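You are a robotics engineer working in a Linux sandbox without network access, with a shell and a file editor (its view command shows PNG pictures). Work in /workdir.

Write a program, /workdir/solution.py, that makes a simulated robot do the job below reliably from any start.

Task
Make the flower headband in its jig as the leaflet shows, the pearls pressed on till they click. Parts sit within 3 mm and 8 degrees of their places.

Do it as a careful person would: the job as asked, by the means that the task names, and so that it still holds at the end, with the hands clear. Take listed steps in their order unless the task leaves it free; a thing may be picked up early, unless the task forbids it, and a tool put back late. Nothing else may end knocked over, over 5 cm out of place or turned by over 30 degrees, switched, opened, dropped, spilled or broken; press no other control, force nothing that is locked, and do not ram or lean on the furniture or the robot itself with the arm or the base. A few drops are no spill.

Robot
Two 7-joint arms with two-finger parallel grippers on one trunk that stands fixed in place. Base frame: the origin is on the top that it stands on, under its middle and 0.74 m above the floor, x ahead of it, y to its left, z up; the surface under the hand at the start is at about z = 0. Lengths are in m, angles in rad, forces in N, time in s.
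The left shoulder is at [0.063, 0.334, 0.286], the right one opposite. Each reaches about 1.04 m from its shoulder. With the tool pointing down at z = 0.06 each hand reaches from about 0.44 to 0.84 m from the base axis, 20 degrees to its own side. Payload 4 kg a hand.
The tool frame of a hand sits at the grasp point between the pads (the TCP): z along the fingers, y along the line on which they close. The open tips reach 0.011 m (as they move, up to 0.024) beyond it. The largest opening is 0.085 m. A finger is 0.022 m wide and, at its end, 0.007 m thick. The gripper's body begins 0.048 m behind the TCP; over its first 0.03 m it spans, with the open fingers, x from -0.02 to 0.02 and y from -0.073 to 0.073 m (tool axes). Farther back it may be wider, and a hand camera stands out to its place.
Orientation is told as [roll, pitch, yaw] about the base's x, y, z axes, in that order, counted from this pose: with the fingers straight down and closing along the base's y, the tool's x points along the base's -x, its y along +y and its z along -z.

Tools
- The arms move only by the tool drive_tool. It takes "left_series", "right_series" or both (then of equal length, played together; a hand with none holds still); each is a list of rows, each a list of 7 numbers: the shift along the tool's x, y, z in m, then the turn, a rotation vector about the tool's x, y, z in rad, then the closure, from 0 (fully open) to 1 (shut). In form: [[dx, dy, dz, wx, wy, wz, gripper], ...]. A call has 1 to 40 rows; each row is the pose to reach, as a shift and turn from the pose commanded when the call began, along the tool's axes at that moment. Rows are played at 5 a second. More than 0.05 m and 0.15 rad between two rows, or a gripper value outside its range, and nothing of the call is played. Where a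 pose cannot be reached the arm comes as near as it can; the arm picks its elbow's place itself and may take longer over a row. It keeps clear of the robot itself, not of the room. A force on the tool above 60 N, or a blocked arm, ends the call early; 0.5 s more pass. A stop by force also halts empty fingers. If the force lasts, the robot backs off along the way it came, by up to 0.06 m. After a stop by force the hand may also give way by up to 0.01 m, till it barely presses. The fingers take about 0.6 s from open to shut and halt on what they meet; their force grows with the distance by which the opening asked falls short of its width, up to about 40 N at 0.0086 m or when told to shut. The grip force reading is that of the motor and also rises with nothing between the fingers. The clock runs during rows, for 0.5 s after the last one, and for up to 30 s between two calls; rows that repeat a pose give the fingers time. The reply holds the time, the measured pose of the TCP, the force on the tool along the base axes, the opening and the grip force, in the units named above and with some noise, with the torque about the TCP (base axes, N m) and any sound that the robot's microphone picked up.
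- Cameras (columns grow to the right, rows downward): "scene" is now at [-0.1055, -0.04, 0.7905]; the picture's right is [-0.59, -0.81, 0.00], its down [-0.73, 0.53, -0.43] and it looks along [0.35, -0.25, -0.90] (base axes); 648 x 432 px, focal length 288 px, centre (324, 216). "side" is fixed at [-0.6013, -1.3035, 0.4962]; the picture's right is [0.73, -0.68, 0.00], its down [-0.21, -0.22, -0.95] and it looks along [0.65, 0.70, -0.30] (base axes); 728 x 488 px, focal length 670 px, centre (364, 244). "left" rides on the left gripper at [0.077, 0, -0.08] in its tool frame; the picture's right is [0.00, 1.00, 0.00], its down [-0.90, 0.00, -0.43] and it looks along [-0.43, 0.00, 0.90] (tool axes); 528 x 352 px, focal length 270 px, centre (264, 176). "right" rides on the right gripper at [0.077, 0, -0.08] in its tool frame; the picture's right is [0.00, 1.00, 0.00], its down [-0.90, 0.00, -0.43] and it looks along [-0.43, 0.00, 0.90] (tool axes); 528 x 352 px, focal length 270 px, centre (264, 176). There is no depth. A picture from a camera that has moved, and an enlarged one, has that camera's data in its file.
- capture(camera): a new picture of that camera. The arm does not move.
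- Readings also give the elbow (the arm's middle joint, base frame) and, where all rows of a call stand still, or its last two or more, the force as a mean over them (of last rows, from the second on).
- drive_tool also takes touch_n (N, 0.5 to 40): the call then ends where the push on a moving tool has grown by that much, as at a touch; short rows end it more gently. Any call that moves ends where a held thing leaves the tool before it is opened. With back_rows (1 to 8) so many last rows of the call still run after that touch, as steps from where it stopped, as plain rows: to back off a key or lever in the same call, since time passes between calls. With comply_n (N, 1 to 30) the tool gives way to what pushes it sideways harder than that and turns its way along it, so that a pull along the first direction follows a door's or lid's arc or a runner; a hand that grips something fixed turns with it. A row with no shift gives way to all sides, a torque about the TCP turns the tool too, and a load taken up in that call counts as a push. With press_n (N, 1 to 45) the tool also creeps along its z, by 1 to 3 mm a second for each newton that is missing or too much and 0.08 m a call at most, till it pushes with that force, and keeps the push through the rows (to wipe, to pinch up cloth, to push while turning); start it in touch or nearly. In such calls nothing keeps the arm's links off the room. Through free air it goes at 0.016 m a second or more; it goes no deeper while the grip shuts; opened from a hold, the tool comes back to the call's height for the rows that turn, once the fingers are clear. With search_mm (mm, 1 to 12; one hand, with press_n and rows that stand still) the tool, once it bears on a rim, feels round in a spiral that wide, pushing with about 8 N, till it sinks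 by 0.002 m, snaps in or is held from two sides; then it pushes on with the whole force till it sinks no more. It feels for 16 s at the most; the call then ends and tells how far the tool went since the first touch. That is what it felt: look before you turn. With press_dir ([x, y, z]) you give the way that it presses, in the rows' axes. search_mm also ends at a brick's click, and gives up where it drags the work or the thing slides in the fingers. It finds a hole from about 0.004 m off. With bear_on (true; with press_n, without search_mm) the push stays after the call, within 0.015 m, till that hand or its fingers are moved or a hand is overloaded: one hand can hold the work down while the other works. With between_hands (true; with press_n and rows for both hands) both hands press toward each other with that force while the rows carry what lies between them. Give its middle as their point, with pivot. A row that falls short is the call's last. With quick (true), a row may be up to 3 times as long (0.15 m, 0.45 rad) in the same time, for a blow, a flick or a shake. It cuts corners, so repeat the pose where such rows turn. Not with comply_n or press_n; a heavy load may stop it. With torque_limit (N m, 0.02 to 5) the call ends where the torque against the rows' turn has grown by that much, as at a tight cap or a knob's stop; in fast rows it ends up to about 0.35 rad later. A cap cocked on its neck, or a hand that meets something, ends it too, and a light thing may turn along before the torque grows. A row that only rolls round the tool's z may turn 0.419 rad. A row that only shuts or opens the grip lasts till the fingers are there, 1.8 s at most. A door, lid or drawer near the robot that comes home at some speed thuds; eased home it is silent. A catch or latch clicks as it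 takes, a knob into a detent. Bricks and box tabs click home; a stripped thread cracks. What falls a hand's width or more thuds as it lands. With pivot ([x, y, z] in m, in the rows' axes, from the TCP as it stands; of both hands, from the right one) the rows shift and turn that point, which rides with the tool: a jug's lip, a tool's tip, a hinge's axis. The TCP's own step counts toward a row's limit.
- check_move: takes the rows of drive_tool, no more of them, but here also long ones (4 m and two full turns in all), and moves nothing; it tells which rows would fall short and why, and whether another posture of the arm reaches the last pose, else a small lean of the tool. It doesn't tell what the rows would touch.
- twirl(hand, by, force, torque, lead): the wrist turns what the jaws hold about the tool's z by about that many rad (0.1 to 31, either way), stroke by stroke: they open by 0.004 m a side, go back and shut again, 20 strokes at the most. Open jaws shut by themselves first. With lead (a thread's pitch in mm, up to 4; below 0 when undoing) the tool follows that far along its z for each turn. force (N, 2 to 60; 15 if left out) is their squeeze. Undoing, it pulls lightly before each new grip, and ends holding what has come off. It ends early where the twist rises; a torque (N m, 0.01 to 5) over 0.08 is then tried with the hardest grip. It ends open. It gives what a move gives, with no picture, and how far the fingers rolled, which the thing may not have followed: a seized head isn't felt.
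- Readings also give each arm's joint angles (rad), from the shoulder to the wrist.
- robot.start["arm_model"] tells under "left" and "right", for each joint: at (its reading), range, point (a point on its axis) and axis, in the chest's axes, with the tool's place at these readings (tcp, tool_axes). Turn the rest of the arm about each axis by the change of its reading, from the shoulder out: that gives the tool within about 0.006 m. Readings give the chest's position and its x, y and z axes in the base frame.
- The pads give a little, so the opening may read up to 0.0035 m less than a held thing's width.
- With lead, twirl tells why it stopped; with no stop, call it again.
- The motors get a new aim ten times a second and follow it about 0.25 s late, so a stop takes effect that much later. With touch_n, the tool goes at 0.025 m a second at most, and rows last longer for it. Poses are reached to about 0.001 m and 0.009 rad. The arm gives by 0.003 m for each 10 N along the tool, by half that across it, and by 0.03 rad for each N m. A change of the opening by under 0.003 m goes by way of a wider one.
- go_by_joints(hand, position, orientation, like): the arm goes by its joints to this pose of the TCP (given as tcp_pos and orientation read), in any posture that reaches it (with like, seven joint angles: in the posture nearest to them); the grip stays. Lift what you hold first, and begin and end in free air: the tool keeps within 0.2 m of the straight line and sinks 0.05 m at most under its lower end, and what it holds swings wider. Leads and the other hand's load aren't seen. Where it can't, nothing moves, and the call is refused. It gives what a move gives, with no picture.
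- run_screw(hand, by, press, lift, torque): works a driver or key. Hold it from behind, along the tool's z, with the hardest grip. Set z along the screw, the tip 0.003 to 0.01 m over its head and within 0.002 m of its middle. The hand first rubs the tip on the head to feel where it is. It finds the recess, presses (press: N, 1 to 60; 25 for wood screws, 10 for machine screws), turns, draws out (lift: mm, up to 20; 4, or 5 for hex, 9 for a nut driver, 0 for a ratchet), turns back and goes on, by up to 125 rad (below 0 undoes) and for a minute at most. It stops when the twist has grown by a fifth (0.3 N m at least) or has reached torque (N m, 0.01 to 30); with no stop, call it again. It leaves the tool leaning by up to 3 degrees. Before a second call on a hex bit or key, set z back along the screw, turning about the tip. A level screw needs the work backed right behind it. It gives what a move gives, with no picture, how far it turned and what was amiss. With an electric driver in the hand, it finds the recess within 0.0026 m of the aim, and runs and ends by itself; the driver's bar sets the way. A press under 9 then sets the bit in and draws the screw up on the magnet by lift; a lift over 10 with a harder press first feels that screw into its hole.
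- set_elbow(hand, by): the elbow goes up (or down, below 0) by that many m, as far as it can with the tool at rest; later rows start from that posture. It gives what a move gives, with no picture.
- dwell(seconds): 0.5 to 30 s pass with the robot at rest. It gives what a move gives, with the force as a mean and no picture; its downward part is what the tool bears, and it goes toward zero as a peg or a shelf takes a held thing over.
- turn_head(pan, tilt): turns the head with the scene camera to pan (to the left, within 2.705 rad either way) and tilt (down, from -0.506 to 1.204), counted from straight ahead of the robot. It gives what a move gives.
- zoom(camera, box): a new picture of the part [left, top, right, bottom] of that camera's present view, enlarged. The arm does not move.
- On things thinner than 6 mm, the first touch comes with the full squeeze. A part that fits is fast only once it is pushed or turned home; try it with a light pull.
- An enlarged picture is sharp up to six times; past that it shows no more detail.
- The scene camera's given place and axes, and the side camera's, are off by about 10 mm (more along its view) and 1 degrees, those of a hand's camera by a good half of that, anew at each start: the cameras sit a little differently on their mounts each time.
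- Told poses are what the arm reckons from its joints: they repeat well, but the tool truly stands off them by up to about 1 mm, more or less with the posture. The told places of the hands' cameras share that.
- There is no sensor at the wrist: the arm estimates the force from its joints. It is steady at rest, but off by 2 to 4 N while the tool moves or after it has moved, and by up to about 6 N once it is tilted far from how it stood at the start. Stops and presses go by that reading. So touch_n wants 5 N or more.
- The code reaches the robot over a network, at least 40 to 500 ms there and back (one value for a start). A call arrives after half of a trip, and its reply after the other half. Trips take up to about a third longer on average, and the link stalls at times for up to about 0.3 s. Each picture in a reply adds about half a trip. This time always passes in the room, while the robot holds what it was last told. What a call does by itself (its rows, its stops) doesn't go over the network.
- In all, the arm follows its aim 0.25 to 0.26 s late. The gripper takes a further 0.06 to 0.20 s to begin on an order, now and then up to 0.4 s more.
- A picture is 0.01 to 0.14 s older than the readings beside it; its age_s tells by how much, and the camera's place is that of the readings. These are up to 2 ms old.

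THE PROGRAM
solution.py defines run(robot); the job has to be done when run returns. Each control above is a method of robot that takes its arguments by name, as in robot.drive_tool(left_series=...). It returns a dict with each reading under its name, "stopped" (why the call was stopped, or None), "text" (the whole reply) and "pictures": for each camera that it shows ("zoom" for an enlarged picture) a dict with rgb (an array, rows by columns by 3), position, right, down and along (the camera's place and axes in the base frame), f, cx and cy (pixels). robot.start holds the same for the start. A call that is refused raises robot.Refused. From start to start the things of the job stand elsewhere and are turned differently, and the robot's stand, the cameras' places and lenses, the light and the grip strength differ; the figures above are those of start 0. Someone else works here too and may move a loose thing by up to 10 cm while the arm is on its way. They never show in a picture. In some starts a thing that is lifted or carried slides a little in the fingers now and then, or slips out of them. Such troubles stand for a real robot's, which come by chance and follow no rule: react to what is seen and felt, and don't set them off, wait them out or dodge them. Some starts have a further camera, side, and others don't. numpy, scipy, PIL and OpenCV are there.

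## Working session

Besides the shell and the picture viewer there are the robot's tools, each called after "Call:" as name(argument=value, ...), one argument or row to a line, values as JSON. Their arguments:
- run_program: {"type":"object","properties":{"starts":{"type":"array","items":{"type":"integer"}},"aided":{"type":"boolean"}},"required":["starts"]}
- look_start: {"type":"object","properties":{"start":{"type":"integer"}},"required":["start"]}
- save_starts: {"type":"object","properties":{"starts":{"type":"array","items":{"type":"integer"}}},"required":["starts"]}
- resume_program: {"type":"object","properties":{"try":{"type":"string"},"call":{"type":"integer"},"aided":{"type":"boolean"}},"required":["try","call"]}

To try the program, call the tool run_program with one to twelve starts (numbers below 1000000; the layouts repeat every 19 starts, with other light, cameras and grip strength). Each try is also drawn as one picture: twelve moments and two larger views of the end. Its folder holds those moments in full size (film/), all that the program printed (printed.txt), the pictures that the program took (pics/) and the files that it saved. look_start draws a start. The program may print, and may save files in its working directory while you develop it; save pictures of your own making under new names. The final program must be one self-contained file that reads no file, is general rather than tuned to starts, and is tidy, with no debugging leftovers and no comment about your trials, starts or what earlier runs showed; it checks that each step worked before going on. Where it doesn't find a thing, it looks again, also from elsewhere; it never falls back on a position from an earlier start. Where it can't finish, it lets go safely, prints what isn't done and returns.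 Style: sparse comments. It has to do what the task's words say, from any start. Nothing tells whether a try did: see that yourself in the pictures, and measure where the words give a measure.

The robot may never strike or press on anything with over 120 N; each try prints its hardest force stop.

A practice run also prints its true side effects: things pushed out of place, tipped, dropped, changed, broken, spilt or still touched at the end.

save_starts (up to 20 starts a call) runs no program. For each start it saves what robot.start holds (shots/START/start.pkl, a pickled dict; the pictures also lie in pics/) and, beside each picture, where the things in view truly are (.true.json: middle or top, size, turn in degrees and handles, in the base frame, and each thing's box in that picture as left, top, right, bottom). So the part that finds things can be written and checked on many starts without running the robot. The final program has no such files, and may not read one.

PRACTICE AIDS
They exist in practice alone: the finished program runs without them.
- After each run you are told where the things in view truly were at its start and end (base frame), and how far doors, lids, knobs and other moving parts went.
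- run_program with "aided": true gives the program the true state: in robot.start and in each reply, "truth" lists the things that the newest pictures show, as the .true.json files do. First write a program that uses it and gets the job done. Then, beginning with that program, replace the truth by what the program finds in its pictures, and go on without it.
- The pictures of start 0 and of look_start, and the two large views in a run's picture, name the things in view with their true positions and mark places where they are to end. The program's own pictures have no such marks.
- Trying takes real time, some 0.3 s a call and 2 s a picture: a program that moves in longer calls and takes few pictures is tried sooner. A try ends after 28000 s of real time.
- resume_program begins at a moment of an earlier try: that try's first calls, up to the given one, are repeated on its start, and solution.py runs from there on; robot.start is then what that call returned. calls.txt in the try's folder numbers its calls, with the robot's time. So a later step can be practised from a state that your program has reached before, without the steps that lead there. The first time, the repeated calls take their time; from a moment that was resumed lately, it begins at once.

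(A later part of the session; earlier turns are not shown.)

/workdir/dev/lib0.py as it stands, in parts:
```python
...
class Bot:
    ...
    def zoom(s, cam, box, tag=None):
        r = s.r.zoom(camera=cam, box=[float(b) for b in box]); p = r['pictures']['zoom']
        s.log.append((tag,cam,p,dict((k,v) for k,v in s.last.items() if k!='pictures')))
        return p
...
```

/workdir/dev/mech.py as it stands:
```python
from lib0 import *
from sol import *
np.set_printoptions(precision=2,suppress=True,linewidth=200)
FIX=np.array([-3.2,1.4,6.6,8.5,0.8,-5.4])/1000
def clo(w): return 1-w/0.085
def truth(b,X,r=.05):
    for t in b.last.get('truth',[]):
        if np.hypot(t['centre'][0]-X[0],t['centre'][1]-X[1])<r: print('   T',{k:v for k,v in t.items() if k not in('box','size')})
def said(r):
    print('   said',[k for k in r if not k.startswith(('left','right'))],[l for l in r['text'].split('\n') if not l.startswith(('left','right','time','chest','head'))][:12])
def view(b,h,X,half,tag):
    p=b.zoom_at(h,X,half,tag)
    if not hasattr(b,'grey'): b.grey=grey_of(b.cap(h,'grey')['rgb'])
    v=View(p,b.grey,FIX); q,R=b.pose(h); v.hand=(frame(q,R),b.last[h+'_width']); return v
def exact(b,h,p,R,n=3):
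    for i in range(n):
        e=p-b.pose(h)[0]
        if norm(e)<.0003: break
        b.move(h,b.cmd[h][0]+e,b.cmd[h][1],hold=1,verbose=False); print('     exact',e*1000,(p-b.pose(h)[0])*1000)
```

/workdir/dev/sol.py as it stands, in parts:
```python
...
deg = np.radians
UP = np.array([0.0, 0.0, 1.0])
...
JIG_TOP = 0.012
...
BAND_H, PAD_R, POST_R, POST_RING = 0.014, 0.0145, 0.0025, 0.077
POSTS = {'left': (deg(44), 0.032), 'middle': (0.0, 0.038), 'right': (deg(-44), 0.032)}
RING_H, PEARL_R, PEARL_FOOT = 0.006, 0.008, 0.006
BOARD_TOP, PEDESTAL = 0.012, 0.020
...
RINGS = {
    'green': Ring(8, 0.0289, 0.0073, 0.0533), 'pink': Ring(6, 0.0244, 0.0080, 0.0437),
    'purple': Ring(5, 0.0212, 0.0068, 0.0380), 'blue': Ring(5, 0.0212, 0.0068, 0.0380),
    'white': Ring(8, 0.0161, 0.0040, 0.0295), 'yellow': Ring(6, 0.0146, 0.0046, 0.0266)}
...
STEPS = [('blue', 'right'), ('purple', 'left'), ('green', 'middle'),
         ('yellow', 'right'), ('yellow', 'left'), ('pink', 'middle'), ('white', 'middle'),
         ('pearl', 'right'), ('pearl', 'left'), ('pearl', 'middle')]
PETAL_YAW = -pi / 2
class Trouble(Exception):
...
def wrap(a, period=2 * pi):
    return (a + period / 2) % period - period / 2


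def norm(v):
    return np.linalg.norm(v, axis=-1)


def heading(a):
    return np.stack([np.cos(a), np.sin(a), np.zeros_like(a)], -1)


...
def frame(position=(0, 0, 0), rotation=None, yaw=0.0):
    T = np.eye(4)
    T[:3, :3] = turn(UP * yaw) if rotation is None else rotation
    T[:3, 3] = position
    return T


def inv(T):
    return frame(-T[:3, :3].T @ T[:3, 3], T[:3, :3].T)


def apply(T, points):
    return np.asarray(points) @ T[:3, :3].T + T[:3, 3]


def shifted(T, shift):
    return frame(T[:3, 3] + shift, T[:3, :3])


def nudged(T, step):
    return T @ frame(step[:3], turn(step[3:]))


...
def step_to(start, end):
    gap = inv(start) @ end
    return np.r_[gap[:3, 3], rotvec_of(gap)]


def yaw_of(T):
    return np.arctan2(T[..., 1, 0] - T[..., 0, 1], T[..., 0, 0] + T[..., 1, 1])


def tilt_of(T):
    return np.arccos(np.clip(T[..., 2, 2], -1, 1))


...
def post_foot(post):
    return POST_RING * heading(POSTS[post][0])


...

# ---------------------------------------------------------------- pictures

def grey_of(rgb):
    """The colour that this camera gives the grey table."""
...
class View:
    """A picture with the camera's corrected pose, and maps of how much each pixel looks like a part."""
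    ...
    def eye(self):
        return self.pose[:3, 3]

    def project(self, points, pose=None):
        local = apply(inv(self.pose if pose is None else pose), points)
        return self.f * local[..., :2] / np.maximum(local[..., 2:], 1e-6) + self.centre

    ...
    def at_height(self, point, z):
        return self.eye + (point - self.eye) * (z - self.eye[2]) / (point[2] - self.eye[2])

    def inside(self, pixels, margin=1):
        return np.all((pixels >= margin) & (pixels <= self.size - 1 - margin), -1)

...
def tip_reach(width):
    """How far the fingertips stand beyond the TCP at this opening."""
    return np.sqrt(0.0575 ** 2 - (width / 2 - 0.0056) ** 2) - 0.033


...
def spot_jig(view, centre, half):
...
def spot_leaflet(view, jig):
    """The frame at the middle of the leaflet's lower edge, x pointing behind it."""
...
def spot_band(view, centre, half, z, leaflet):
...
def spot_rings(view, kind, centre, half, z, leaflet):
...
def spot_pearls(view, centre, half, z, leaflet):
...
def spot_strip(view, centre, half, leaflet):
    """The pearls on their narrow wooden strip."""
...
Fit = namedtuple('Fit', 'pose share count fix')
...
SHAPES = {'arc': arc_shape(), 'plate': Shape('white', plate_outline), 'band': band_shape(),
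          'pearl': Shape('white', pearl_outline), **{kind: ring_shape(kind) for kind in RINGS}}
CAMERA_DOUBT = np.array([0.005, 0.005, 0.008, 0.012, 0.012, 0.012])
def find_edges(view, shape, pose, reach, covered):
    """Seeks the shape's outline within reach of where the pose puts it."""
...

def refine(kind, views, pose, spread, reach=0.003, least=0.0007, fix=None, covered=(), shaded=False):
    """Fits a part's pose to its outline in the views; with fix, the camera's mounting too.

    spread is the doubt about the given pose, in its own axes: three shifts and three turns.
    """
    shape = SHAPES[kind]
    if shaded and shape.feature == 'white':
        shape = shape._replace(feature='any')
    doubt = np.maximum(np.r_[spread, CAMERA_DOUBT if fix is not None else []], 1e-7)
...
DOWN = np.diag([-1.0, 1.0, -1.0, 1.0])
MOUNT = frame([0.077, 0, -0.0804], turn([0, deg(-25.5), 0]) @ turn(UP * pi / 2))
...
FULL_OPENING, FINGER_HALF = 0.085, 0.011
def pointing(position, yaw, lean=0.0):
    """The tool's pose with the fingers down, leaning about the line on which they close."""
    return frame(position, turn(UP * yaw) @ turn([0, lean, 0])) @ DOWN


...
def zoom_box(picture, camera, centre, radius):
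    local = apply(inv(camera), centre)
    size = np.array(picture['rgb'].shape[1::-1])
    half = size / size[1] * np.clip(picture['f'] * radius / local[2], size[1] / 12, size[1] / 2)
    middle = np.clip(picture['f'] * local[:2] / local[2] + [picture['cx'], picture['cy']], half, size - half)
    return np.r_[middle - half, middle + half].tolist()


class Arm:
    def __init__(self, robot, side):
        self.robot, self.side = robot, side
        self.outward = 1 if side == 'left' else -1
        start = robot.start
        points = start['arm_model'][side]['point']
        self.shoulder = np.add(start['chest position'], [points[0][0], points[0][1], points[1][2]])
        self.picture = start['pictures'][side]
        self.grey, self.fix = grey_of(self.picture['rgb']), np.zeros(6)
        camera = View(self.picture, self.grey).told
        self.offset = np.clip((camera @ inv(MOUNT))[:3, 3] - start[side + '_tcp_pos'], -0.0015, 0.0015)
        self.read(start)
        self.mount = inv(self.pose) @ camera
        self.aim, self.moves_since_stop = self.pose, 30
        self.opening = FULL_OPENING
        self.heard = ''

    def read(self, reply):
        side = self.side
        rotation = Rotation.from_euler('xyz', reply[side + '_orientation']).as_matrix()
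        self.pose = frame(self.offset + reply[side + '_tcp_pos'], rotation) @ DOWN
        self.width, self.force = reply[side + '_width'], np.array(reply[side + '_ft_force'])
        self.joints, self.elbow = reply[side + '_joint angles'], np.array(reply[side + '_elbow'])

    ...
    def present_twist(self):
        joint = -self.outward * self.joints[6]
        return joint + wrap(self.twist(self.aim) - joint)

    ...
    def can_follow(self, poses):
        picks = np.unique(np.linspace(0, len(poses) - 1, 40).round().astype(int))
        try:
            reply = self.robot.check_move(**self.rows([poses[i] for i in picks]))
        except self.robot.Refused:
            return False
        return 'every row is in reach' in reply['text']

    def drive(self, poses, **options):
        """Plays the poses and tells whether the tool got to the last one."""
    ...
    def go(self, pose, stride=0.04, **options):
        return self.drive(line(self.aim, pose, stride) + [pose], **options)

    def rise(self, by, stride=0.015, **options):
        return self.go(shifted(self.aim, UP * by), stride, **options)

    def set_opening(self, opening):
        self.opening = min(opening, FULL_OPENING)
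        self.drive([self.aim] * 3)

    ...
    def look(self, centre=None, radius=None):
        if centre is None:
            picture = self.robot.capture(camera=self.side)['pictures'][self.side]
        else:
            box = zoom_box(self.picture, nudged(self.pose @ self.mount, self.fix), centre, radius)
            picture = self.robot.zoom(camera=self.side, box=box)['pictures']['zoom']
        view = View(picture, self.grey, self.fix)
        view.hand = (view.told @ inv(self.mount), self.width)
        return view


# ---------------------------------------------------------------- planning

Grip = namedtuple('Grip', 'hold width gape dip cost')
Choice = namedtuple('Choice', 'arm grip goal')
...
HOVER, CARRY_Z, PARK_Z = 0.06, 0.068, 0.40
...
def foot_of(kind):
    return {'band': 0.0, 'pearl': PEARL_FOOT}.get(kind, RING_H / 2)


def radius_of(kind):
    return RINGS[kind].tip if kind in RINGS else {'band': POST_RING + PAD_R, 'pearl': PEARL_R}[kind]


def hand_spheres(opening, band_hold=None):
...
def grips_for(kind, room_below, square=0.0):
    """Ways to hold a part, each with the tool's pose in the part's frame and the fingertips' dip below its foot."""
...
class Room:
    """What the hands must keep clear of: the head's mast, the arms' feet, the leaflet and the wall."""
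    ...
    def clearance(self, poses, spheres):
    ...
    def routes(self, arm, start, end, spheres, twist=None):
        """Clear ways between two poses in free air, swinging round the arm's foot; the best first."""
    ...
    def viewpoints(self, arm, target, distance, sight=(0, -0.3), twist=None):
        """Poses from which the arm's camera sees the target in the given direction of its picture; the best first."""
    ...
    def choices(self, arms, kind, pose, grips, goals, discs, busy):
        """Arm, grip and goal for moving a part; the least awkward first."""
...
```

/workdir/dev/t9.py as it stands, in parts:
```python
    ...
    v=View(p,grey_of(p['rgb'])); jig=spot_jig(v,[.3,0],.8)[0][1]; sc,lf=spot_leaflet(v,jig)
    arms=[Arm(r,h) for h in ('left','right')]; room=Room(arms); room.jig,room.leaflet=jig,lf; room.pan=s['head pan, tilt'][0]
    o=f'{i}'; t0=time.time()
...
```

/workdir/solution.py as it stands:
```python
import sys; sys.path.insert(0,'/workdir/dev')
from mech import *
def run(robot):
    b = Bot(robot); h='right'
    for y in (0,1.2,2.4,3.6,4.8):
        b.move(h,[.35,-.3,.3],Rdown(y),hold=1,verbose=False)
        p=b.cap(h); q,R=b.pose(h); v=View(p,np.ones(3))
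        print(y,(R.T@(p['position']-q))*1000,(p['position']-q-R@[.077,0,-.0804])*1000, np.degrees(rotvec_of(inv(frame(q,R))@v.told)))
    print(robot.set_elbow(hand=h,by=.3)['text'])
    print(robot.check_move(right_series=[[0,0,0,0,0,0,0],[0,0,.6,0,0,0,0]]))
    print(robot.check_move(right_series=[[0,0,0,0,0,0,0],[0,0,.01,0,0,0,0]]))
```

```bash
cd /workdir; python3 - <<'E'
p='src/d_arm.py'; s=open(p).read()
s=s.replace('''        camera = View(self.picture, self.grey).told
        self.offset = np.clip((camera @ inv(MOUNT))[:3, 3] - start[side + '_tcp_pos'], -0.0015, 0.0015)
        self.read(start)
        self.mount = inv(self.pose) @ camera
        self.aim, self.moves_since_stop = self.pose, 30
        self.opening = FULL_OPENING
        self.heard = ''
''','''        self.offset, self.looks = np.zeros(3), 0
        self.read(start)
        self.mount = inv(self.pose) @ View(self.picture, self.grey).told
        if norm(step_to(MOUNT, self.mount)) < 0.006:
            self.mount = MOUNT
        self.aim, self.moves_since_stop = self.pose, 1
        self.opening = FULL_OPENING
        self.jig = None
        self.heard = ''
''')
s=s.replace('''        view.hand = (view.told @ inv(self.mount), self.width)
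''','''        view.hand = (view.told @ inv(self.mount), self.width)
        # The tool's readings stand a little off the camera's; everything is reckoned by the camera's.
        self.looks += 1
        self.offset = self.offset + (view.hand[0] - self.pose)[:3, 3] / self.looks
        self.pose = view.hand[0]
''')
open(p,'w').write(s)
p='src/c_fit.py'; s=open(p).read()
a=s.index('def refine')
s=s[:a]+'''def refine(kind, views, pose, spread, reach=0.003, least=0.0007, about=None, fix=None, covered=(), shaded=False):
    """Fits a part's pose to its outline in the views; with fix, the camera's mounting too.

    spread is the doubt about the given pose, in its own axes or those of about: three shifts and three turns.
    """
    shape = SHAPES[kind]
    if shaded and shape.feature == 'white':
        shape = shape._replace(feature='any')
    about = pose if about is None else about
    doubt = np.maximum(np.r_[spread, CAMERA_DOUBT if fix is not None else []], 1e-7)
    x = np.r_[np.zeros(6), fix if fix is not None else []] / doubt

    def moved(x):
        return nudged(about, (x * doubt)[:6]) @ inv(about) @ pose

    def misses(x, edges):
        part, out = moved(x), []
        for view, (local, found, across, _) in zip(views, edges):
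            camera = view.pose if fix is None else nudged(view.told, (x * doubt)[6:])
            out.append(np.sum((view.project(apply(part, local), camera) - found) * across, 1))
        return np.concatenate(out)

    for window in np.maximum(reach * np.array([1, 0.6, 0.3, 0, 0]), least):
        edges = [find_edges(view, shape, moved(x), window, covered) for view in views]
        trust = np.concatenate([np.full(len(e[0]), min(1, 30 / max(len(e[0]), 1))) for e in edges]) / 1e-4 ** 2
        for scale in (window / 2, window / 3, window / 4, window / 4):
            miss = misses(x, edges)
            slopes = np.stack([misses(x + 1e-3 * e, edges) - miss for e in np.eye(len(x))], 1) / 1e-3
            weighted = slopes.T * trust / (1 + (miss / scale) ** 2) ** 2
            x = x - np.linalg.solve(weighted @ slopes + np.eye(len(x)), weighted @ miss + x)
        if fix is not None:
            for view in views:
                view.pose = nudged(view.told, (x * doubt)[6:])
    count = int(np.sum(abs(misses(x, edges)) < 0.0004))
    return Fit(moved(x), count / max(sum(e[3] for e in edges), 20), count, (x * doubt)[6:])
'''
open(p,'w').write(s)
E
cat > src/f_job.py <<'E'


# ---------------------------------------------------------------- the job

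SIGHTS = [(0.27, (0, -0.2)), (0.21, (0.4, -0.28)), (0.28, (-0.4, -0.05)),
          (0.19, (0, -0.22)), (0.27, (0.35, 0)), (0.21, (-0.4, -0.28))]
GOOD_SHARE = {'band': 0.4}


def level(pose):
    return frame(pose[:3, 3], yaw=yaw_of(pose))


def is_good(kind, fit):
    return fit.share > GOOD_SHARE.get(kind, 0.6)


class Job:
    def __init__(self, robot):
        self.robot = robot
        self.arms = [Arm(robot, side) for side in ('left', 'right')]
        self.room = Room(self.arms)
        self.room.pan = robot.start['head pan, tilt'][0]
        self.busy = None
        self.scene = robot.start['pictures']['scene']
        self.scene_grey, self.scene_fix = grey_of(self.scene['rgb']), np.zeros(6)
        self.todo = [('band', None)] + STEPS
        self.leads = {kind: [] for kind, _ in self.todo}
        self.band = self.square = None
        self.stacks = {post: [] for post in POSTS}

    def make(self):
        self.find_jig()
        for arm in self.arms:
            self.park(arm)
        whole, tiles = self.scene_view(), list(self.scene_tiles())
        seen = self.find_jig(whole)
        for arm in sorted(self.arms, key=lambda arm: -norm(arm.shoulder - seen[:3, 3])):
            self.calibrate(arm)
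        if not self.able_arms():
            raise Trouble('neither hand got a good look at the jig')
        correction = self.room.jig @ inv(seen)
        self.scene_fix = step_to(whole.told, correction @ whole.told)
        for view, centre in tiles:
            view.pose = nudged(view.told, self.scene_fix)
            self.note(view, centre, 0.25)
        while self.todo:
            self.do_step(*self.todo[0])
            self.todo.pop(0)

    def able_arms(self):
        return [arm for arm in self.arms if arm.jig is not None]

    # ---- getting about

    def travel(self, arm, pose, spheres=None):
        if self.busy not in (None, arm):
            self.park(self.busy)
        self.busy = arm
        spheres = hand_spheres(max(arm.opening, arm.width)) if spheres is None else spheres
        for route in self.room.routes(arm, arm.aim, pose, spheres, arm.present_twist())[:5]:
            if arm.can_follow(route):
                if not arm.drive(route + [pose]):
                    raise Trouble(f'the {arm.side} hand was stopped on its way')
                return True
        return False

    def park(self, arm):
        self.busy = None
        if arm.aim[2, 3] < 0.1:
            arm.rise(HOVER)
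        twist = np.clip(arm.present_twist(), -1.2, 1.2)
        for bearing in arm.outward * deg([110, 80, 50, 20, -10, -25, -40]):
            pose = pointing([*(arm.shoulder + 0.29 * heading(bearing))[:2], PARK_Z], bearing + twist + pi)
            if self.room.clearance(pose[None], hand_spheres(FULL_OPENING))[0] > 0.03 and self.travel(arm, pose):
                break
        self.busy = None

    def go_see(self, arm, target, distance, **wishes):
        return any(self.travel(arm, pose) for _, pose in self.room.viewpoints(arm, target, distance, **wishes)[:8])

    # ---- the jig and the cameras

    def scene_view(self, centre=None):
        if centre is not None:
            self.room.pan = float(np.arctan2(centre[1], centre[0]))
            self.robot.turn_head(pan=self.room.pan, tilt=float(min(np.arctan2(0.79, norm(centre[:2]) + 0.1), 1.2)))
        self.scene = self.robot.capture(camera='scene')['pictures']['scene']
        return View(self.scene, self.scene_grey, self.scene_fix)

    def scene_tiles(self):
        for y in (-0.3, 0, 0.3):
            centre = apply(self.room.jig, [-0.02, y, 0])
            view = View(self.scene, self.scene_grey, self.scene_fix)
            if not view.inside(view.project(centre), 70):
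                view = self.scene_view(centre)
            picture = self.robot.zoom(camera='scene', box=zoom_box(self.scene, view.pose, centre, 0.24))['pictures']['zoom']
            yield View(picture, self.scene_grey, self.scene_fix), centre

    def jig_views(self, first):
        yield first or View(self.scene, self.scene_grey)
        for arm in self.arms:
            bearing = arm.bearing(arm.aim)
            self.travel(arm, pointing([*(arm.shoulder + 0.29 * heading(bearing))[:2], PARK_Z], bearing + pi))
            self.busy = None
        for y in (0, -0.4, 0.4):
            yield self.scene_view(np.array([0.3, y, 0]))
        for arm in self.arms:
            yield arm.look()

    def find_jig(self, first=None):
        for view in self.jig_views(first):
            for _, jig in spot_jig(view, (0.3, 0), 0.8):
                score, leaflet = spot_leaflet(view, jig)
                if score > 0.5:
                    self.room.jig, self.room.leaflet = jig, leaflet
                    return jig
        raise Trouble('the jig and its leaflet were not found')

    def calibrate(self, arm):
        """Finds where the arm's camera really sits, from views of the jig's white line all round."""
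        jig, views = self.room.jig, []
        if norm((jig[:3, 3] - arm.shoulder)[:2]) > 0.8:
            return
        for twist, (distance, sight) in zip(np.sign(arm.present_twist()) * np.linspace(2.1, -2.1, 6), SIGHTS):
            if not self.go_see(arm, jig[:3, 3], distance, sight=sight, twist=twist):
                continue
            if not views:
                view = arm.look()
                found = [pose for _, pose in spot_jig(view, jig[:3, 3], 0.16) if abs(yaw_of(inv(jig) @ pose)) < 0.3]
                if not found:
                    continue
                jig = found[0]
            views.append(arm.look(jig[:3, 3], 0.11))
            fit = refine('arc', views, jig, [0.02, 0.02, 0, 0, 0, 0], 0.012, fix=arm.fix)
            jig, arm.fix = fit.pose, fit.fix
        if len(views) < 3:
            return
        yaw = yaw_of(refine('plate', views, jig, [0.002, 0.002, 0, 0, 0, 0.1], 0.008, least=0.004).pose)
        fit = refine('arc', views, frame(jig[:3, 3], yaw=yaw), [0.02, 0.02, 0, 0, 0, 0], 0.002, fix=arm.fix)
        if fit.share > 0.5:
            arm.jig, arm.fix = fit.pose, fit.fix
            self.room.leaflet = fit.pose @ inv(self.room.jig) @ self.room.leaflet
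            self.room.jig = fit.pose

    # ---- finding the parts

    def spot(self, kind, view, centre, half):
        leaflet = self.room.leaflet
        if kind == 'band':
            found = spot_band(view, centre, half, 0.004, leaflet)
        elif kind == 'pearl' and view.hand is None:
            found = spot_strip(view, centre, half, leaflet)
        elif kind == 'pearl':
            found = spot_pearls(view, centre, half, PEDESTAL, leaflet)
        else:
            found = spot_rings(view, kind, centre, half, PEDESTAL - 0.003, leaflet)
        made = [pose[:2, 3] for stack in self.stacks.values() for other, pose in stack if other == kind]
        return [(score, pose) for score, pose in found
                if np.all(abs(apply(inv(self.room.jig), pose[:3, 3])[:2] - (-0.04, 0)) < (0.3, 0.56))
                and all(norm(view.at_height(pose[:3, 3], 0.04)[:2] - p) > 0.015 for p in made)]

    def note(self, view, centre, half):
        """Keeps what the view shows of the parts still wanted; a hand's view counts for more than the head's."""
        for kind in {kind for kind, _ in self.todo}:
            for score, pose in self.spot(kind, view, centre, half):
                if kind == 'pearl' and view.hand is not None and all(
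                        norm(pose[:2, 3] - p[:2, 3]) > 0.03 for _, p in self.leads[kind]):
                    score -= 2
                self.add_lead(kind, score + (view.hand is not None), pose)

    def add_lead(self, kind, score, pose):
        same = [lead for lead in self.leads[kind] if norm(lead[1][:2, 3] - pose[:2, 3]) < 0.02]
        best = max([(score, pose)] + same, key=lambda lead: lead[0])
        self.leads[kind] = [lead for lead in self.leads[kind] if all(lead is not other for other in same)] + [best]
        self.leads[kind].sort(key=lambda lead: -lead[0])

    def overview(self, centre):
        for arm in sorted(self.able_arms(), key=lambda arm: abs(norm((centre - arm.shoulder)[:2]) - 0.42)):
            arm.opening = FULL_OPENING
            if self.go_see(arm, centre, 0.3, sight=(0, -0.15)):
                self.note(arm.look(), centre, 0.22)
                return

    def wider_looks(self):
        if self.busy is not None:
            self.park(self.busy)
        self.scene_view()
        for view, centre in self.scene_tiles():
            self.note(view, centre, 0.25)
        yield
        for y, x in itertools.product((0, -0.2, 0.2, -0.4, 0.4), (-0.12, 0.08)):
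            self.overview(apply(self.room.jig, [x, y, 0]))
            yield

    def locate(self, kind, post):
        """Follows the leads, and looks ever more widely, till a hand's camera has measured such a part."""
        tried = 0
        for _ in itertools.chain([None], self.wider_looks()):
            while self.leads[kind] and tried < 12:
                tried += 1
                found = self.inspect(kind, post, self.leads[kind].pop(0)[1])
                if found:
                    return found
        raise Trouble(f'no {kind} part was found')

    def inspect(self, kind, post, rough):
        options = self.room.choices(self.able_arms(), kind, rough, self.grips(kind, rough), self.goals(kind, post), [], self.busy)
        arms = [choice.arm for _, choice in options[:1]] + self.able_arms()
        for arm in dict.fromkeys(arms):
            arm.opening = FULL_OPENING
            if self.go_see(arm, rough[:3, 3], 0.3 if kind == 'band' else 0.21, sight=(0, -0.25)):
                break
        else:
            return None
        whole = arm.look()
        self.note(whole, rough[:3, 3], 0.16)
        near = sorted(self.spot(kind, whole, rough[:3, 3], 0.2 if kind == 'band' else 0.14),
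                      key=lambda item: norm(item[1][:2, 3] - rough[:2, 3]))
        for _, pose in near[:4]:
            view = arm.look(pose[:3, 3], radius_of(kind) + 0.012)
            spread = [0.01, 0.01, 0.015, 0, 0, 0.1 * (kind != 'pearl')]
            fit = refine(kind, [view], pose, spread, 0.005 if kind == 'band' else 0.003)
            if is_good(kind, fit):
                self.leads[kind] = [lead for lead in self.leads[kind] if norm(lead[1][:2, 3] - pose[:2, 3]) > 0.02]
                return arm, view, fit.pose
        return None

    # ---- what goes where

    def on_pedestal(self, kind, pose):
        return abs(pose[2, 3] - foot_of(kind) - PEDESTAL) < 0.004 and norm((pose - self.room.jig)[:2, 3]) > 0.12

    def grips(self, kind, pose):
        square = 0.0
        if kind in RINGS and self.square is not None:
            # Rings are held in line with the way they lay on their board.
            turns = np.arange(RINGS[kind].petals) * 2 * pi / RINGS[kind].petals
            square = turns[np.argmin(abs(wrap(yaw_of(pose) + turns - self.square, pi / 5)))]
        return grips_for(kind, PEDESTAL - BOARD_TOP if self.on_pedestal(kind, pose) else 0, square)

    def goals(self, kind, post):
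        if kind == 'band':
            return [self.room.jig]
        count = RINGS[kind].petals if kind in RINGS else 24
        seat = post_foot(post) + UP * (BAND_H + RING_H * len(self.stacks[post]) + foot_of(kind))
        return [self.band @ frame(seat, yaw=PETAL_YAW + 2 * pi * i / count) for i in range(count)]

    def discs(self):
        return [(pose[:3, 3] + UP * foot_of(kind), radius_of(kind)) for stack in self.stacks.values() for kind, pose in stack]

    def plan(self, kind, post, pose):
        options = self.room.choices(self.able_arms(), kind, pose, self.grips(kind, pose), self.goals(kind, post),
                                    self.discs(), self.busy)
        tried = []
        for _, (arm, grip, goal) in options:
            pick, put = pose @ grip.hold, goal @ grip.hold
            if sum(other is arm for other, _, _ in tried) >= 15 or any(
                    other is arm and norm(step_to(a, pick)) + norm(step_to(b, put)) < 0.3 for other, a, b in tried):
                continue
            tried.append((arm, pick, put))
            if self.busy not in (None, arm):
                self.park(self.busy)
            spheres = hand_spheres(grip.gape)
            there = self.room.routes(arm, arm.aim, shifted(pick, UP * HOVER), spheres, arm.present_twist())
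            high, over = self.carrying(kind, pose) @ grip.hold, self.carrying(kind, goal) @ grip.hold
            back = self.room.routes(arm, high, over, hand_spheres(grip.width, grip.hold if kind == 'band' else None))
            if there and back and arm.can_follow(there[0] + [pick, pick, high] + back[0] + [put, put]):
                return Choice(arm, grip, goal)
        raise Trouble(f'no hand can take the {kind} part to its place')

    def carrying(self, kind, pose):
        return frame([*pose[:2, 3], CARRY_Z + foot_of(kind) - 0.02 * (kind == 'band')], pose[:3, :3])

    # ---- one step

    def do_step(self, kind, post):
        for attempt in range(7):
            arm, view, pose = self.locate(kind, post)
            if self.square is None and kind in RINGS:
                self.square = yaw_of(pose)
            choice = self.plan(kind, post, pose)
            try:
                held = self.pick(kind, choice, pose, [view] if choice.arm is arm else [])
                self.put(kind, post, choice, held)
                return
            except Trouble as trouble:
                print(f'{kind}: {trouble}; trying again')
                self.recover(kind, choice, pose)
        raise Trouble(f'the {kind} part would not go on')

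    def recover(self, kind, choice, pose):
        arm = choice.arm
        if arm.opening < choice.grip.width:
            pose = level(arm.pose @ inv(choice.grip.hold))
            arm.set_opening(choice.grip.gape)
        if arm.aim[2, 3] < 0.1:
            arm.rise(HOVER)
        self.add_lead(kind, 9, frame([*pose[:2, 3], min(pose[2, 3], PEDESTAL)], pose[:3, :3]))

    def pick(self, kind, choice, pose, views):
        """Grips and lifts the part; returns its pose in the tool's frame."""
        arm, grip, _ = choice
        arm.opening = grip.gape
        if not self.travel(arm, shifted(pose @ grip.hold, UP * HOVER)):
            raise Trouble('no way to it')
        views = views + [arm.look(pose[:3, 3], radius_of(kind) + 0.008)]
        turnable = 0.1 * (kind != 'pearl')
        if not is_good(kind, refine(kind, views[-1:], pose, [0.004, 0.004, 0.002, 0, 0, turnable], shaded=True)):
            raise Trouble('it no longer lies where it did')
        pose = refine(kind, views, pose, [0.004, 0.004, 0.004, 0, 0, turnable]).pose
        for support in (0, BOARD_TOP, PEDESTAL):
            if abs(pose[2, 3] - foot_of(kind) - support) < 0.003:
                rest = frame([*pose[:2, 3], support + foot_of(kind)], pose[:3, :3])
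                pose = refine(kind, views[-1:], rest, [0.004, 0.004, 0, 0, 0, turnable]).pose
        pick = pose @ grip.hold
        if not (arm.go(shifted(pick, UP * 0.02), 0.02) and arm.go(pick, 0.004, touch_n=8)):
            raise Trouble('the fingers met something')
        off = step_to(arm.pose, pick)
        held = frame([off[0], 0, off[2]]) @ inv(grip.hold)
        arm.set_opening(grip.width - 0.009)
        if abs(arm.width - grip.width) > 0.0035:
            raise Trouble('the fingers did not get it')
        arm.rise(0.008, 0.004)
        arm.go(self.carrying(kind, pose) @ grip.hold, 0.015)
        return self.in_hand(kind, choice, held)

    def in_hand(self, kind, choice, held, view=None):
        """Checks that the part is still held, and measures how it has slid."""
        arm, grip, _ = choice
        if arm.width < grip.width - 0.0035:
            raise Trouble('it slipped out')
        view = view or arm.look((arm.pose @ held)[:3, 3], radius_of(kind) + 0.012)
        tool = view.hand[0]
        between = nudged(tool, np.array([0, 0, tip_reach(grip.width) - 0.005, 0, 0, 0]))
        turnable = 0.1 * (kind != 'pearl')
        fit = refine(kind, [view], tool @ held, [0.003, 0.0003, 0.003, 0, turnable, turnable], 0.004, about=between, shaded=True)
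        slide = step_to(between, fit.pose @ inv(tool @ held) @ between)
        if is_good(kind, fit) and (norm(slide[:3]) > 0.0015 or norm(slide[3:]) > 0.05 or kind == 'band'):
            return inv(tool) @ fit.pose
        return held

    def put(self, kind, post, choice, held):
        arm, grip, goal = choice
        if kind == 'band':
            goal = arm.jig
        over = self.carrying(kind, goal) @ inv(held)
        if kind != 'band':
            over = shifted(over, 0.022 * heading(yaw_of(over @ DOWN)))
        spheres = hand_spheres(grip.width, inv(held) if kind == 'band' else None)
        if not (self.travel(arm, over, spheres) or self.travel(arm, self.carrying(kind, goal) @ inv(held), spheres)):
            raise Trouble('no way to its place')
        if kind == 'band':
            self.seat_band(choice, held)
        else:
            self.thread(kind, post, choice, held)

    def let_go(self, arm, grip):
        arm.set_opening(grip.width + 0.008)
        arm.rise(HOVER)

    def seat_band(self, choice, held):
        arm, grip, _ = choice
        arm.go(shifted(arm.jig, UP * 0.018) @ inv(held), 0.015)
        held = self.in_hand('band', choice, held)
        arm.go(shifted(arm.jig, UP * 0.013) @ inv(held))
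        arm.go(shifted(arm.jig, UP * 0.0005) @ inv(held), 0.002, touch_n=7)
        self.let_go(arm, grip)
        arm.opening = FULL_OPENING
        self.go_see(arm, apply(arm.jig, [0.01, 0, 0]), 0.22, sight=(0, -0.25))
        fit = refine('band', [arm.look(apply(arm.jig, [0.01, 0, 0]), 0.09)], arm.jig, [0.005, 0.005, 0, 0, 0, 0.1], 0.004)
        off = step_to(arm.jig, fit.pose)
        if not is_good('band', fit) or norm(off[:3]) > 0.0018 or abs(off[5]) > 0.03:
            self.add_lead('band', 10, arm.jig)
            raise Trouble('it does not lie on the white line')
        self.band = fit.pose

    def find_post(self, post, view, hand_disc):
        """Where the post stands by this view, from the ring or the pad round it."""
        told = apply(self.band, post_foot(post))
        if self.stacks[post]:
            kind, pose = self.stacks[post][-1]
            fit = refine(kind, [view], pose, [0.002, 0.002, 0, 0, 0, 0.1], covered=[hand_disc], shaded=True)
            seen = fit.pose[:3, 3]
        else:
            kind = 'band'
            fit = refine(kind, [view], self.band, [0.002, 0.002, 0, 0, 0, 0.005], 0.002, covered=self.discs() + [hand_disc])
            seen = apply(fit.pose, post_foot(post))
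        return seen[:2] if is_good(kind, fit) and norm(seen[:2] - told[:2]) < 0.003 else told[:2]

    def thread(self, kind, post, choice, held):
        arm, grip, goal = choice
        carried = (arm.pose @ held)[:3, 3]
        view = arm.look((goal[:3, 3] + carried) / 2, 0.042)
        held = self.in_hand(kind, choice, held, view)
        goal = frame([*self.find_post(post, view, (carried, radius_of(kind) + 0.002)), goal[2, 3]], goal[:3, :3])
        seat = goal @ inv(held)
        tip = JIG_TOP + POSTS[post][1] - (goal[2, 3] - foot_of(kind))
        arm.go(shifted(seat, UP * (tip + 0.012)), 0.02)
        arm.go(shifted(seat, UP * (tip + 0.003)), 0.005)
        arm.heard = ''
        if kind == 'pearl':
            arm.go(shifted(seat, UP * -0.004), 0.0015, touch_n=14)
            if 'snap' not in arm.heard:
                raise Trouble('no click')
            arm.go(seat)
        elif not arm.go(shifted(seat, UP * (grip.dip + 0.0012)), 0.002, touch_n=7):
            if arm.pose[2, 3] - seat[2, 3] > tip - 0.003:
                raise Trouble('it met the post')
        self.let_go(arm, grip)
        turnable = 0.1 * (kind != 'pearl')
        fit = refine(kind, [arm.look(goal[:3, 3], radius_of(kind) + 0.01)], goal,
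                     [0.0004, 0.0004, 0.004, turnable, turnable, turnable], shaded=True)
        off = step_to(goal, fit.pose)
        if kind != 'pearl' and (not is_good(kind, fit) or norm(off[:3]) > 0.0028 or abs(off[5]) > deg(5) or norm(off[3:5]) > deg(7)):
            self.add_lead(kind, 10, goal)
            raise Trouble('it does not sit right on its post')
        self.stacks[post].append((kind, frame([*fit.pose[:2, 3], goal[2, 3]], yaw=yaw_of(fit.pose))))


def run(robot):
    job = Job(robot)
    try:
        job.make()
    except (Trouble, robot.Refused) as trouble:
        print(f'Stopped: {trouble}. Not done:', ', '.join(f'{kind} ({post or "jig"})' for kind, post in job.todo))
    if job.busy is not None:
        job.park(job.busy)
E
cat > dev/tail.py <<'E'


# ======== development logging only
import pickle as _pk, time as _tm, traceback as _tb, sys as _sys
np.set_printoptions(precision=2, suppress=True, linewidth=220)
_LOG = []; _S = {'tag': '', 'truth': [], 't': 0}
_NAMES = {'band': 'headband', 'green': 'leaf ring', 'pink': 'large petal ring', 'white': 'small petal ring', 'yellow': 'small petal ring', 'blue': 'medium petal ring', 'purple': 'medium petal ring', 'pearl': 'snap pearl'}
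def _truth(kind, p):
    c = [t for t in _S['truth'] if t['name'] == _NAMES.get(kind)]
    if not c: return ''
    t = min(c, key=lambda t: norm(np.array(t['centre']) - p)); q = np.array(t['centre'])
    if kind == 'band': q = q - 0.022 * heading(deg(t['yaw'] + 90)) - [0, 0, .019]
    if kind == 'pearl': q = q - [0, 0, .001]
    return f" | truth d={(p - q) * 1000} yaw={t['yaw']} tilt={t['tilt']}"
class _Spy:
    def __init__(s, r): s._r = r; s.start = r.start; s.Refused = r.Refused; s.n = 0
    def __getattr__(s, name):
        def call(**kw):
            t0 = _tm.time(); r = getattr(s._r, name)(**kw); s.n += 1
            _S['truth'] = r.get('truth', _S['truth']); _S['t'] = r.get('time_s', _S['t'])
            who = _sys._getframe(2).f_code.co_name
            if name == 'drive_tool':
                h = 'left' if 'left_series' in kw else 'right'; opts = {k: v for k, v in kw.items() if 'series' not in k}
                odd = [l for l in r['text'].split('\n') if ' out of reach' in l or 'heard' in l or 'short' in l]
                print(f"  #{s.n} t={r['time_s']} {h[0]} n={len(kw[h + '_series'])} p={np.array(r[h + '_tcp_pos']) * 1000} w={r[h + '_width'] * 1000:.1f} F={r[h + '_ft_force']} q={np.array(r[h + '_joint angles'])} el={np.array(r[h + '_elbow'])} {opts or ''} {r['stopped'] or ''} {odd or ''}")
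            elif name == 'check_move':
                if 'every row is in' not in r['text']: print(f"  #{s.n} check: {r['text'][:300]}")
            elif name in ('zoom', 'capture'):
                p = r['pictures']['zoom' if name == 'zoom' else kw['camera']]
                _LOG.append((f"{_S['tag']} {who}", kw['camera'], p, {'call': s.n, 'truth': _S['truth']})); print(f"  #{s.n} pic {len(_LOG) - 1} {kw['camera']} {who}")
            else: print(f"  #{s.n} {name} {kw} {r['stopped']}")
            return r
        return call
_refine = refine; _FITS = []
def refine(kind, views, pose, spread, *a, **k):
    before = [v.pose.copy() for v in views]
    f = _refine(kind, views, pose, spread, *a, **k); ab = k.get('about', pose); d = step_to(ab, f.pose @ inv(pose) @ ab)
    _FITS.append(dict(kind=kind, who=_sys._getframe(1).f_code.co_name, views=[(next((i for i, l in enumerate(_LOG) if np.allclose(l[2]['position'], v.told[:3, 3]) and l[2]['f'] == v.f), None), b, v.hand) for v, b in zip(views, before)], pose=pose, spread=spread, a=a, k=k, out=tuple(f)))
    print(f"    fit{len(_FITS) - 1} {_sys._getframe(1).f_code.co_name} {kind} x{len(views)} p={f.pose[:3, 3] * 1000} yaw={np.degrees(yaw_of(f.pose)):.1f} d={d[:3] * 1000} {np.degrees(d[3:])} share={f.share:.2f}/{f.count}", f.fix * 1000 if len(f.fix) else '', _truth(kind, f.pose[:3, 3]))
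    return f
def _wrap(cls, name, before=None, after=None):
    fn = getattr(cls, name)
    def w(self, *a, **k):
        if before: before(self, *a, **k)
        r = fn(self, *a, **k)
        if after: after(self, r, *a, **k)
        return r
    setattr(cls, name, w)
def _step(job, kind, post):
    _S['tag'] = kind; print(f"== {kind} {post} t={_S['t']} call={job.robot.n} leads", {k: [(round(s, 2), *(p[:2, 3] * 1000).round().astype(int).tolist()) for s, p in v] for k, v in job.leads.items()})
_wrap(Job, 'do_step', _step)
_wrap(Job, 'plan', after=lambda job, c, kind, post, pose: print(f"  plan {c.arm.side} lean={np.degrees(tilt_of(c.grip.hold @ DOWN)):.0f} hold={c.grip.hold[:3, 3] * 1000} w={c.grip.width} twist={np.degrees(c.arm.twist(pose @ c.grip.hold)):.0f}->{np.degrees(c.arm.twist(c.goal @ c.grip.hold)):.0f}"))
_wrap(Arm, 'go', after=lambda arm, r, pose, *a, **k: print(f"      err={(arm.pose[:3, 3] - pose[:3, 3]) * 1000} {np.degrees(step_to(pose, arm.pose)[3:])}"))
_run = run
def run(robot):
    t0 = _tm.time(); jobs = []
    _wrap(Job, 'make', lambda job: jobs.append(job))
    try: _run(_Spy(robot))
    finally:
        for l in _LOG: l[2]['rgb'] = cv2.imencode('.png', l[2]['rgb'])[1]
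        j = jobs[0]
        _pk.dump(dict(log=_LOG, fits=_FITS, grey={**{a.side: a.grey for a in j.arms}, 'scene': j.scene_grey}, fix={a.side: a.fix for a in j.arms}, jig=j.room.jig, leaflet=j.room.leaflet), open('log.pkl', 'wb'))
        print('\n' * 3 + '.' * 1400); print(f'END todo={j.todo} real={_tm.time() - t0:.0f}s')
E
cat > dev/build.sh <<'E'
cd /workdir; cat src/[a-y]_*.py > dev/sol.py
if [ "$1" = dev ]; then cat dev/sol.py dev/tail.py > solution.py; fi
if [ "$1" = final ]; then cp dev/sol.py solution.py; fi
E
sh dev/build.sh dev; python3 -c "import solution"; python3 -m pyflakes dev/sol.py 2>&1 | head
```

```text
python3.13: No module named pyflakes
```

Call:
run_program(
  starts=[1],
  aided=true,
)

```text
start 1: the program ran to its end; ended at 553 s after 465 calls; force stops 0; side effects: none; picture: runs/011_start1/film.png
truly, at the start (base frame, m): headband middle [0.192, 0.153, 0.019], turned 77.0 degrees; leaf ring middle [0.284, -0.327, 0.023], turned -97.0 degrees; large petal ring middle [0.207, -0.386, 0.023], turned -97.0 degrees; small petal ring middle [0.293, -0.26, 0.023], turned -97.0 degrees; medium petal ring middle [0.225, -0.251, 0.023], turned -97.0 degrees; small petal ring middle [0.276, -0.395, 0.023], turned -97.0 degrees; medium petal ring middle [0.359, -0.268, 0.023], turned -97.0 degrees; small petal ring middle [0.216, -0.319, 0.023], turned -97.0 degrees; snap pearl middle [0.381, 0.151, 0.027], turned 100.0 degrees; snap pearl middle [0.39, 0.101, 0.027], turned 100.0 degrees; snap pearl middle [0.399, 0.052, 0.027], turned 100.0 degrees; leaflet middle [0.549, -0.103, 0.133], turned -87.0 degrees; pearl board middle [0.39, 0.101, 0.012], turned -80.0 degrees; petal board middle [0.281, -0.327, 0.013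], turned -97.0 degrees
truly, at the end (base frame, m): headband middle [0.291, -0.076, 0.031], turned -90.0 degrees; leaf ring middle [0.346, -0.077, 0.029], turned -90.0 degrees; large petal ring middle [0.346, -0.076, 0.035], turned -90.0 degrees; small petal ring middle [0.346, -0.076, 0.041], turned -90.0 degrees; medium petal ring middle [0.325, -0.023, 0.029], turned -90.0 degrees; small petal ring middle [0.324, -0.13, 0.035], turned -31.0 degrees; medium petal ring middle [0.324, -0.13, 0.029], turned -90.0 degrees; small petal ring middle [0.325, -0.024, 0.035], turned -90.0 degrees; snap pearl middle [0.324, -0.13, 0.045], turned 71.0 degrees; snap pearl middle [0.33, -0.021, 0.047], turned -125.0 degrees; snap pearl middle [0.399, 0.052, 0.027], turned 100.0 degrees; round bead middle [0.238, 0.515, 0.028], turned -90.0 degrees; screw finial middle [0.238, 0.465, 0.03], turned 90.0 degrees; barrel bead middle [0.286, 0.515, 0.028], turned -90.0 degrees; barrel bead middle [0.286, 0.465, 0.028], turned -90.0 degrees; round bead middle [0.238, 0.415, 0.028], turned -90.0 degrees
eft hand would fall short: row 29, 30 (row 29: joint 6, 7 at its end (1 is at the shoulder); short by 0.017 m and 3.159 rad; another posture of the arm reaches the last pose)
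  #460 check: left hand would fall short: row 32, 33, 34 (row 32: joint 6, 7 at its end (1 is at the shoulder); short by 0.017 m and 3.002 rad; another posture of the arm reaches the last pose)
  #461 check: left hand would fall short: row 29, 30 (row 29: joint 6, 7 at its end (1 is at the shoulder); short by 0.016 m and 3.194 rad; another posture of the arm reaches the last pose)
  #462 check: left hand would fall short: row 30, 31, 32 (row 30: joint 6, 7 at its end (1 is at the shoulder); short by 0.021 m and 3.176 rad; another posture of the arm reaches the last pose)
  #464 t=549.4 l n=15 p=[254.  378.8 399.2] w=28.3 F=[0.3, 0.2, -1.4] q=[-0.59 -0.27 -0.21  1.78 -0.06  1.64  1.59] el=[-0.04  0.27  0.69]   
  #465 t=552.9 l n=14 p=[110.9 616.6 400.1] w=28.3 F=[-0.6, -0.5, -1.0] q=[-1.09 -0.07  0.29  1.62  0.02  1.58  1.18] el=[0.04 0.31 0.71]   



........................................................................................................................................................................................................................................................................................................................................................................................................................................................................................................................................................................................................................................................................................................................................................................................................................................................................................................................................................................................................................................................................................................................................................................................................................................................................................................................................................................................................................................................
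END todo=[('pearl', 'left'), ('pearl', 'middle')] real=820s
```

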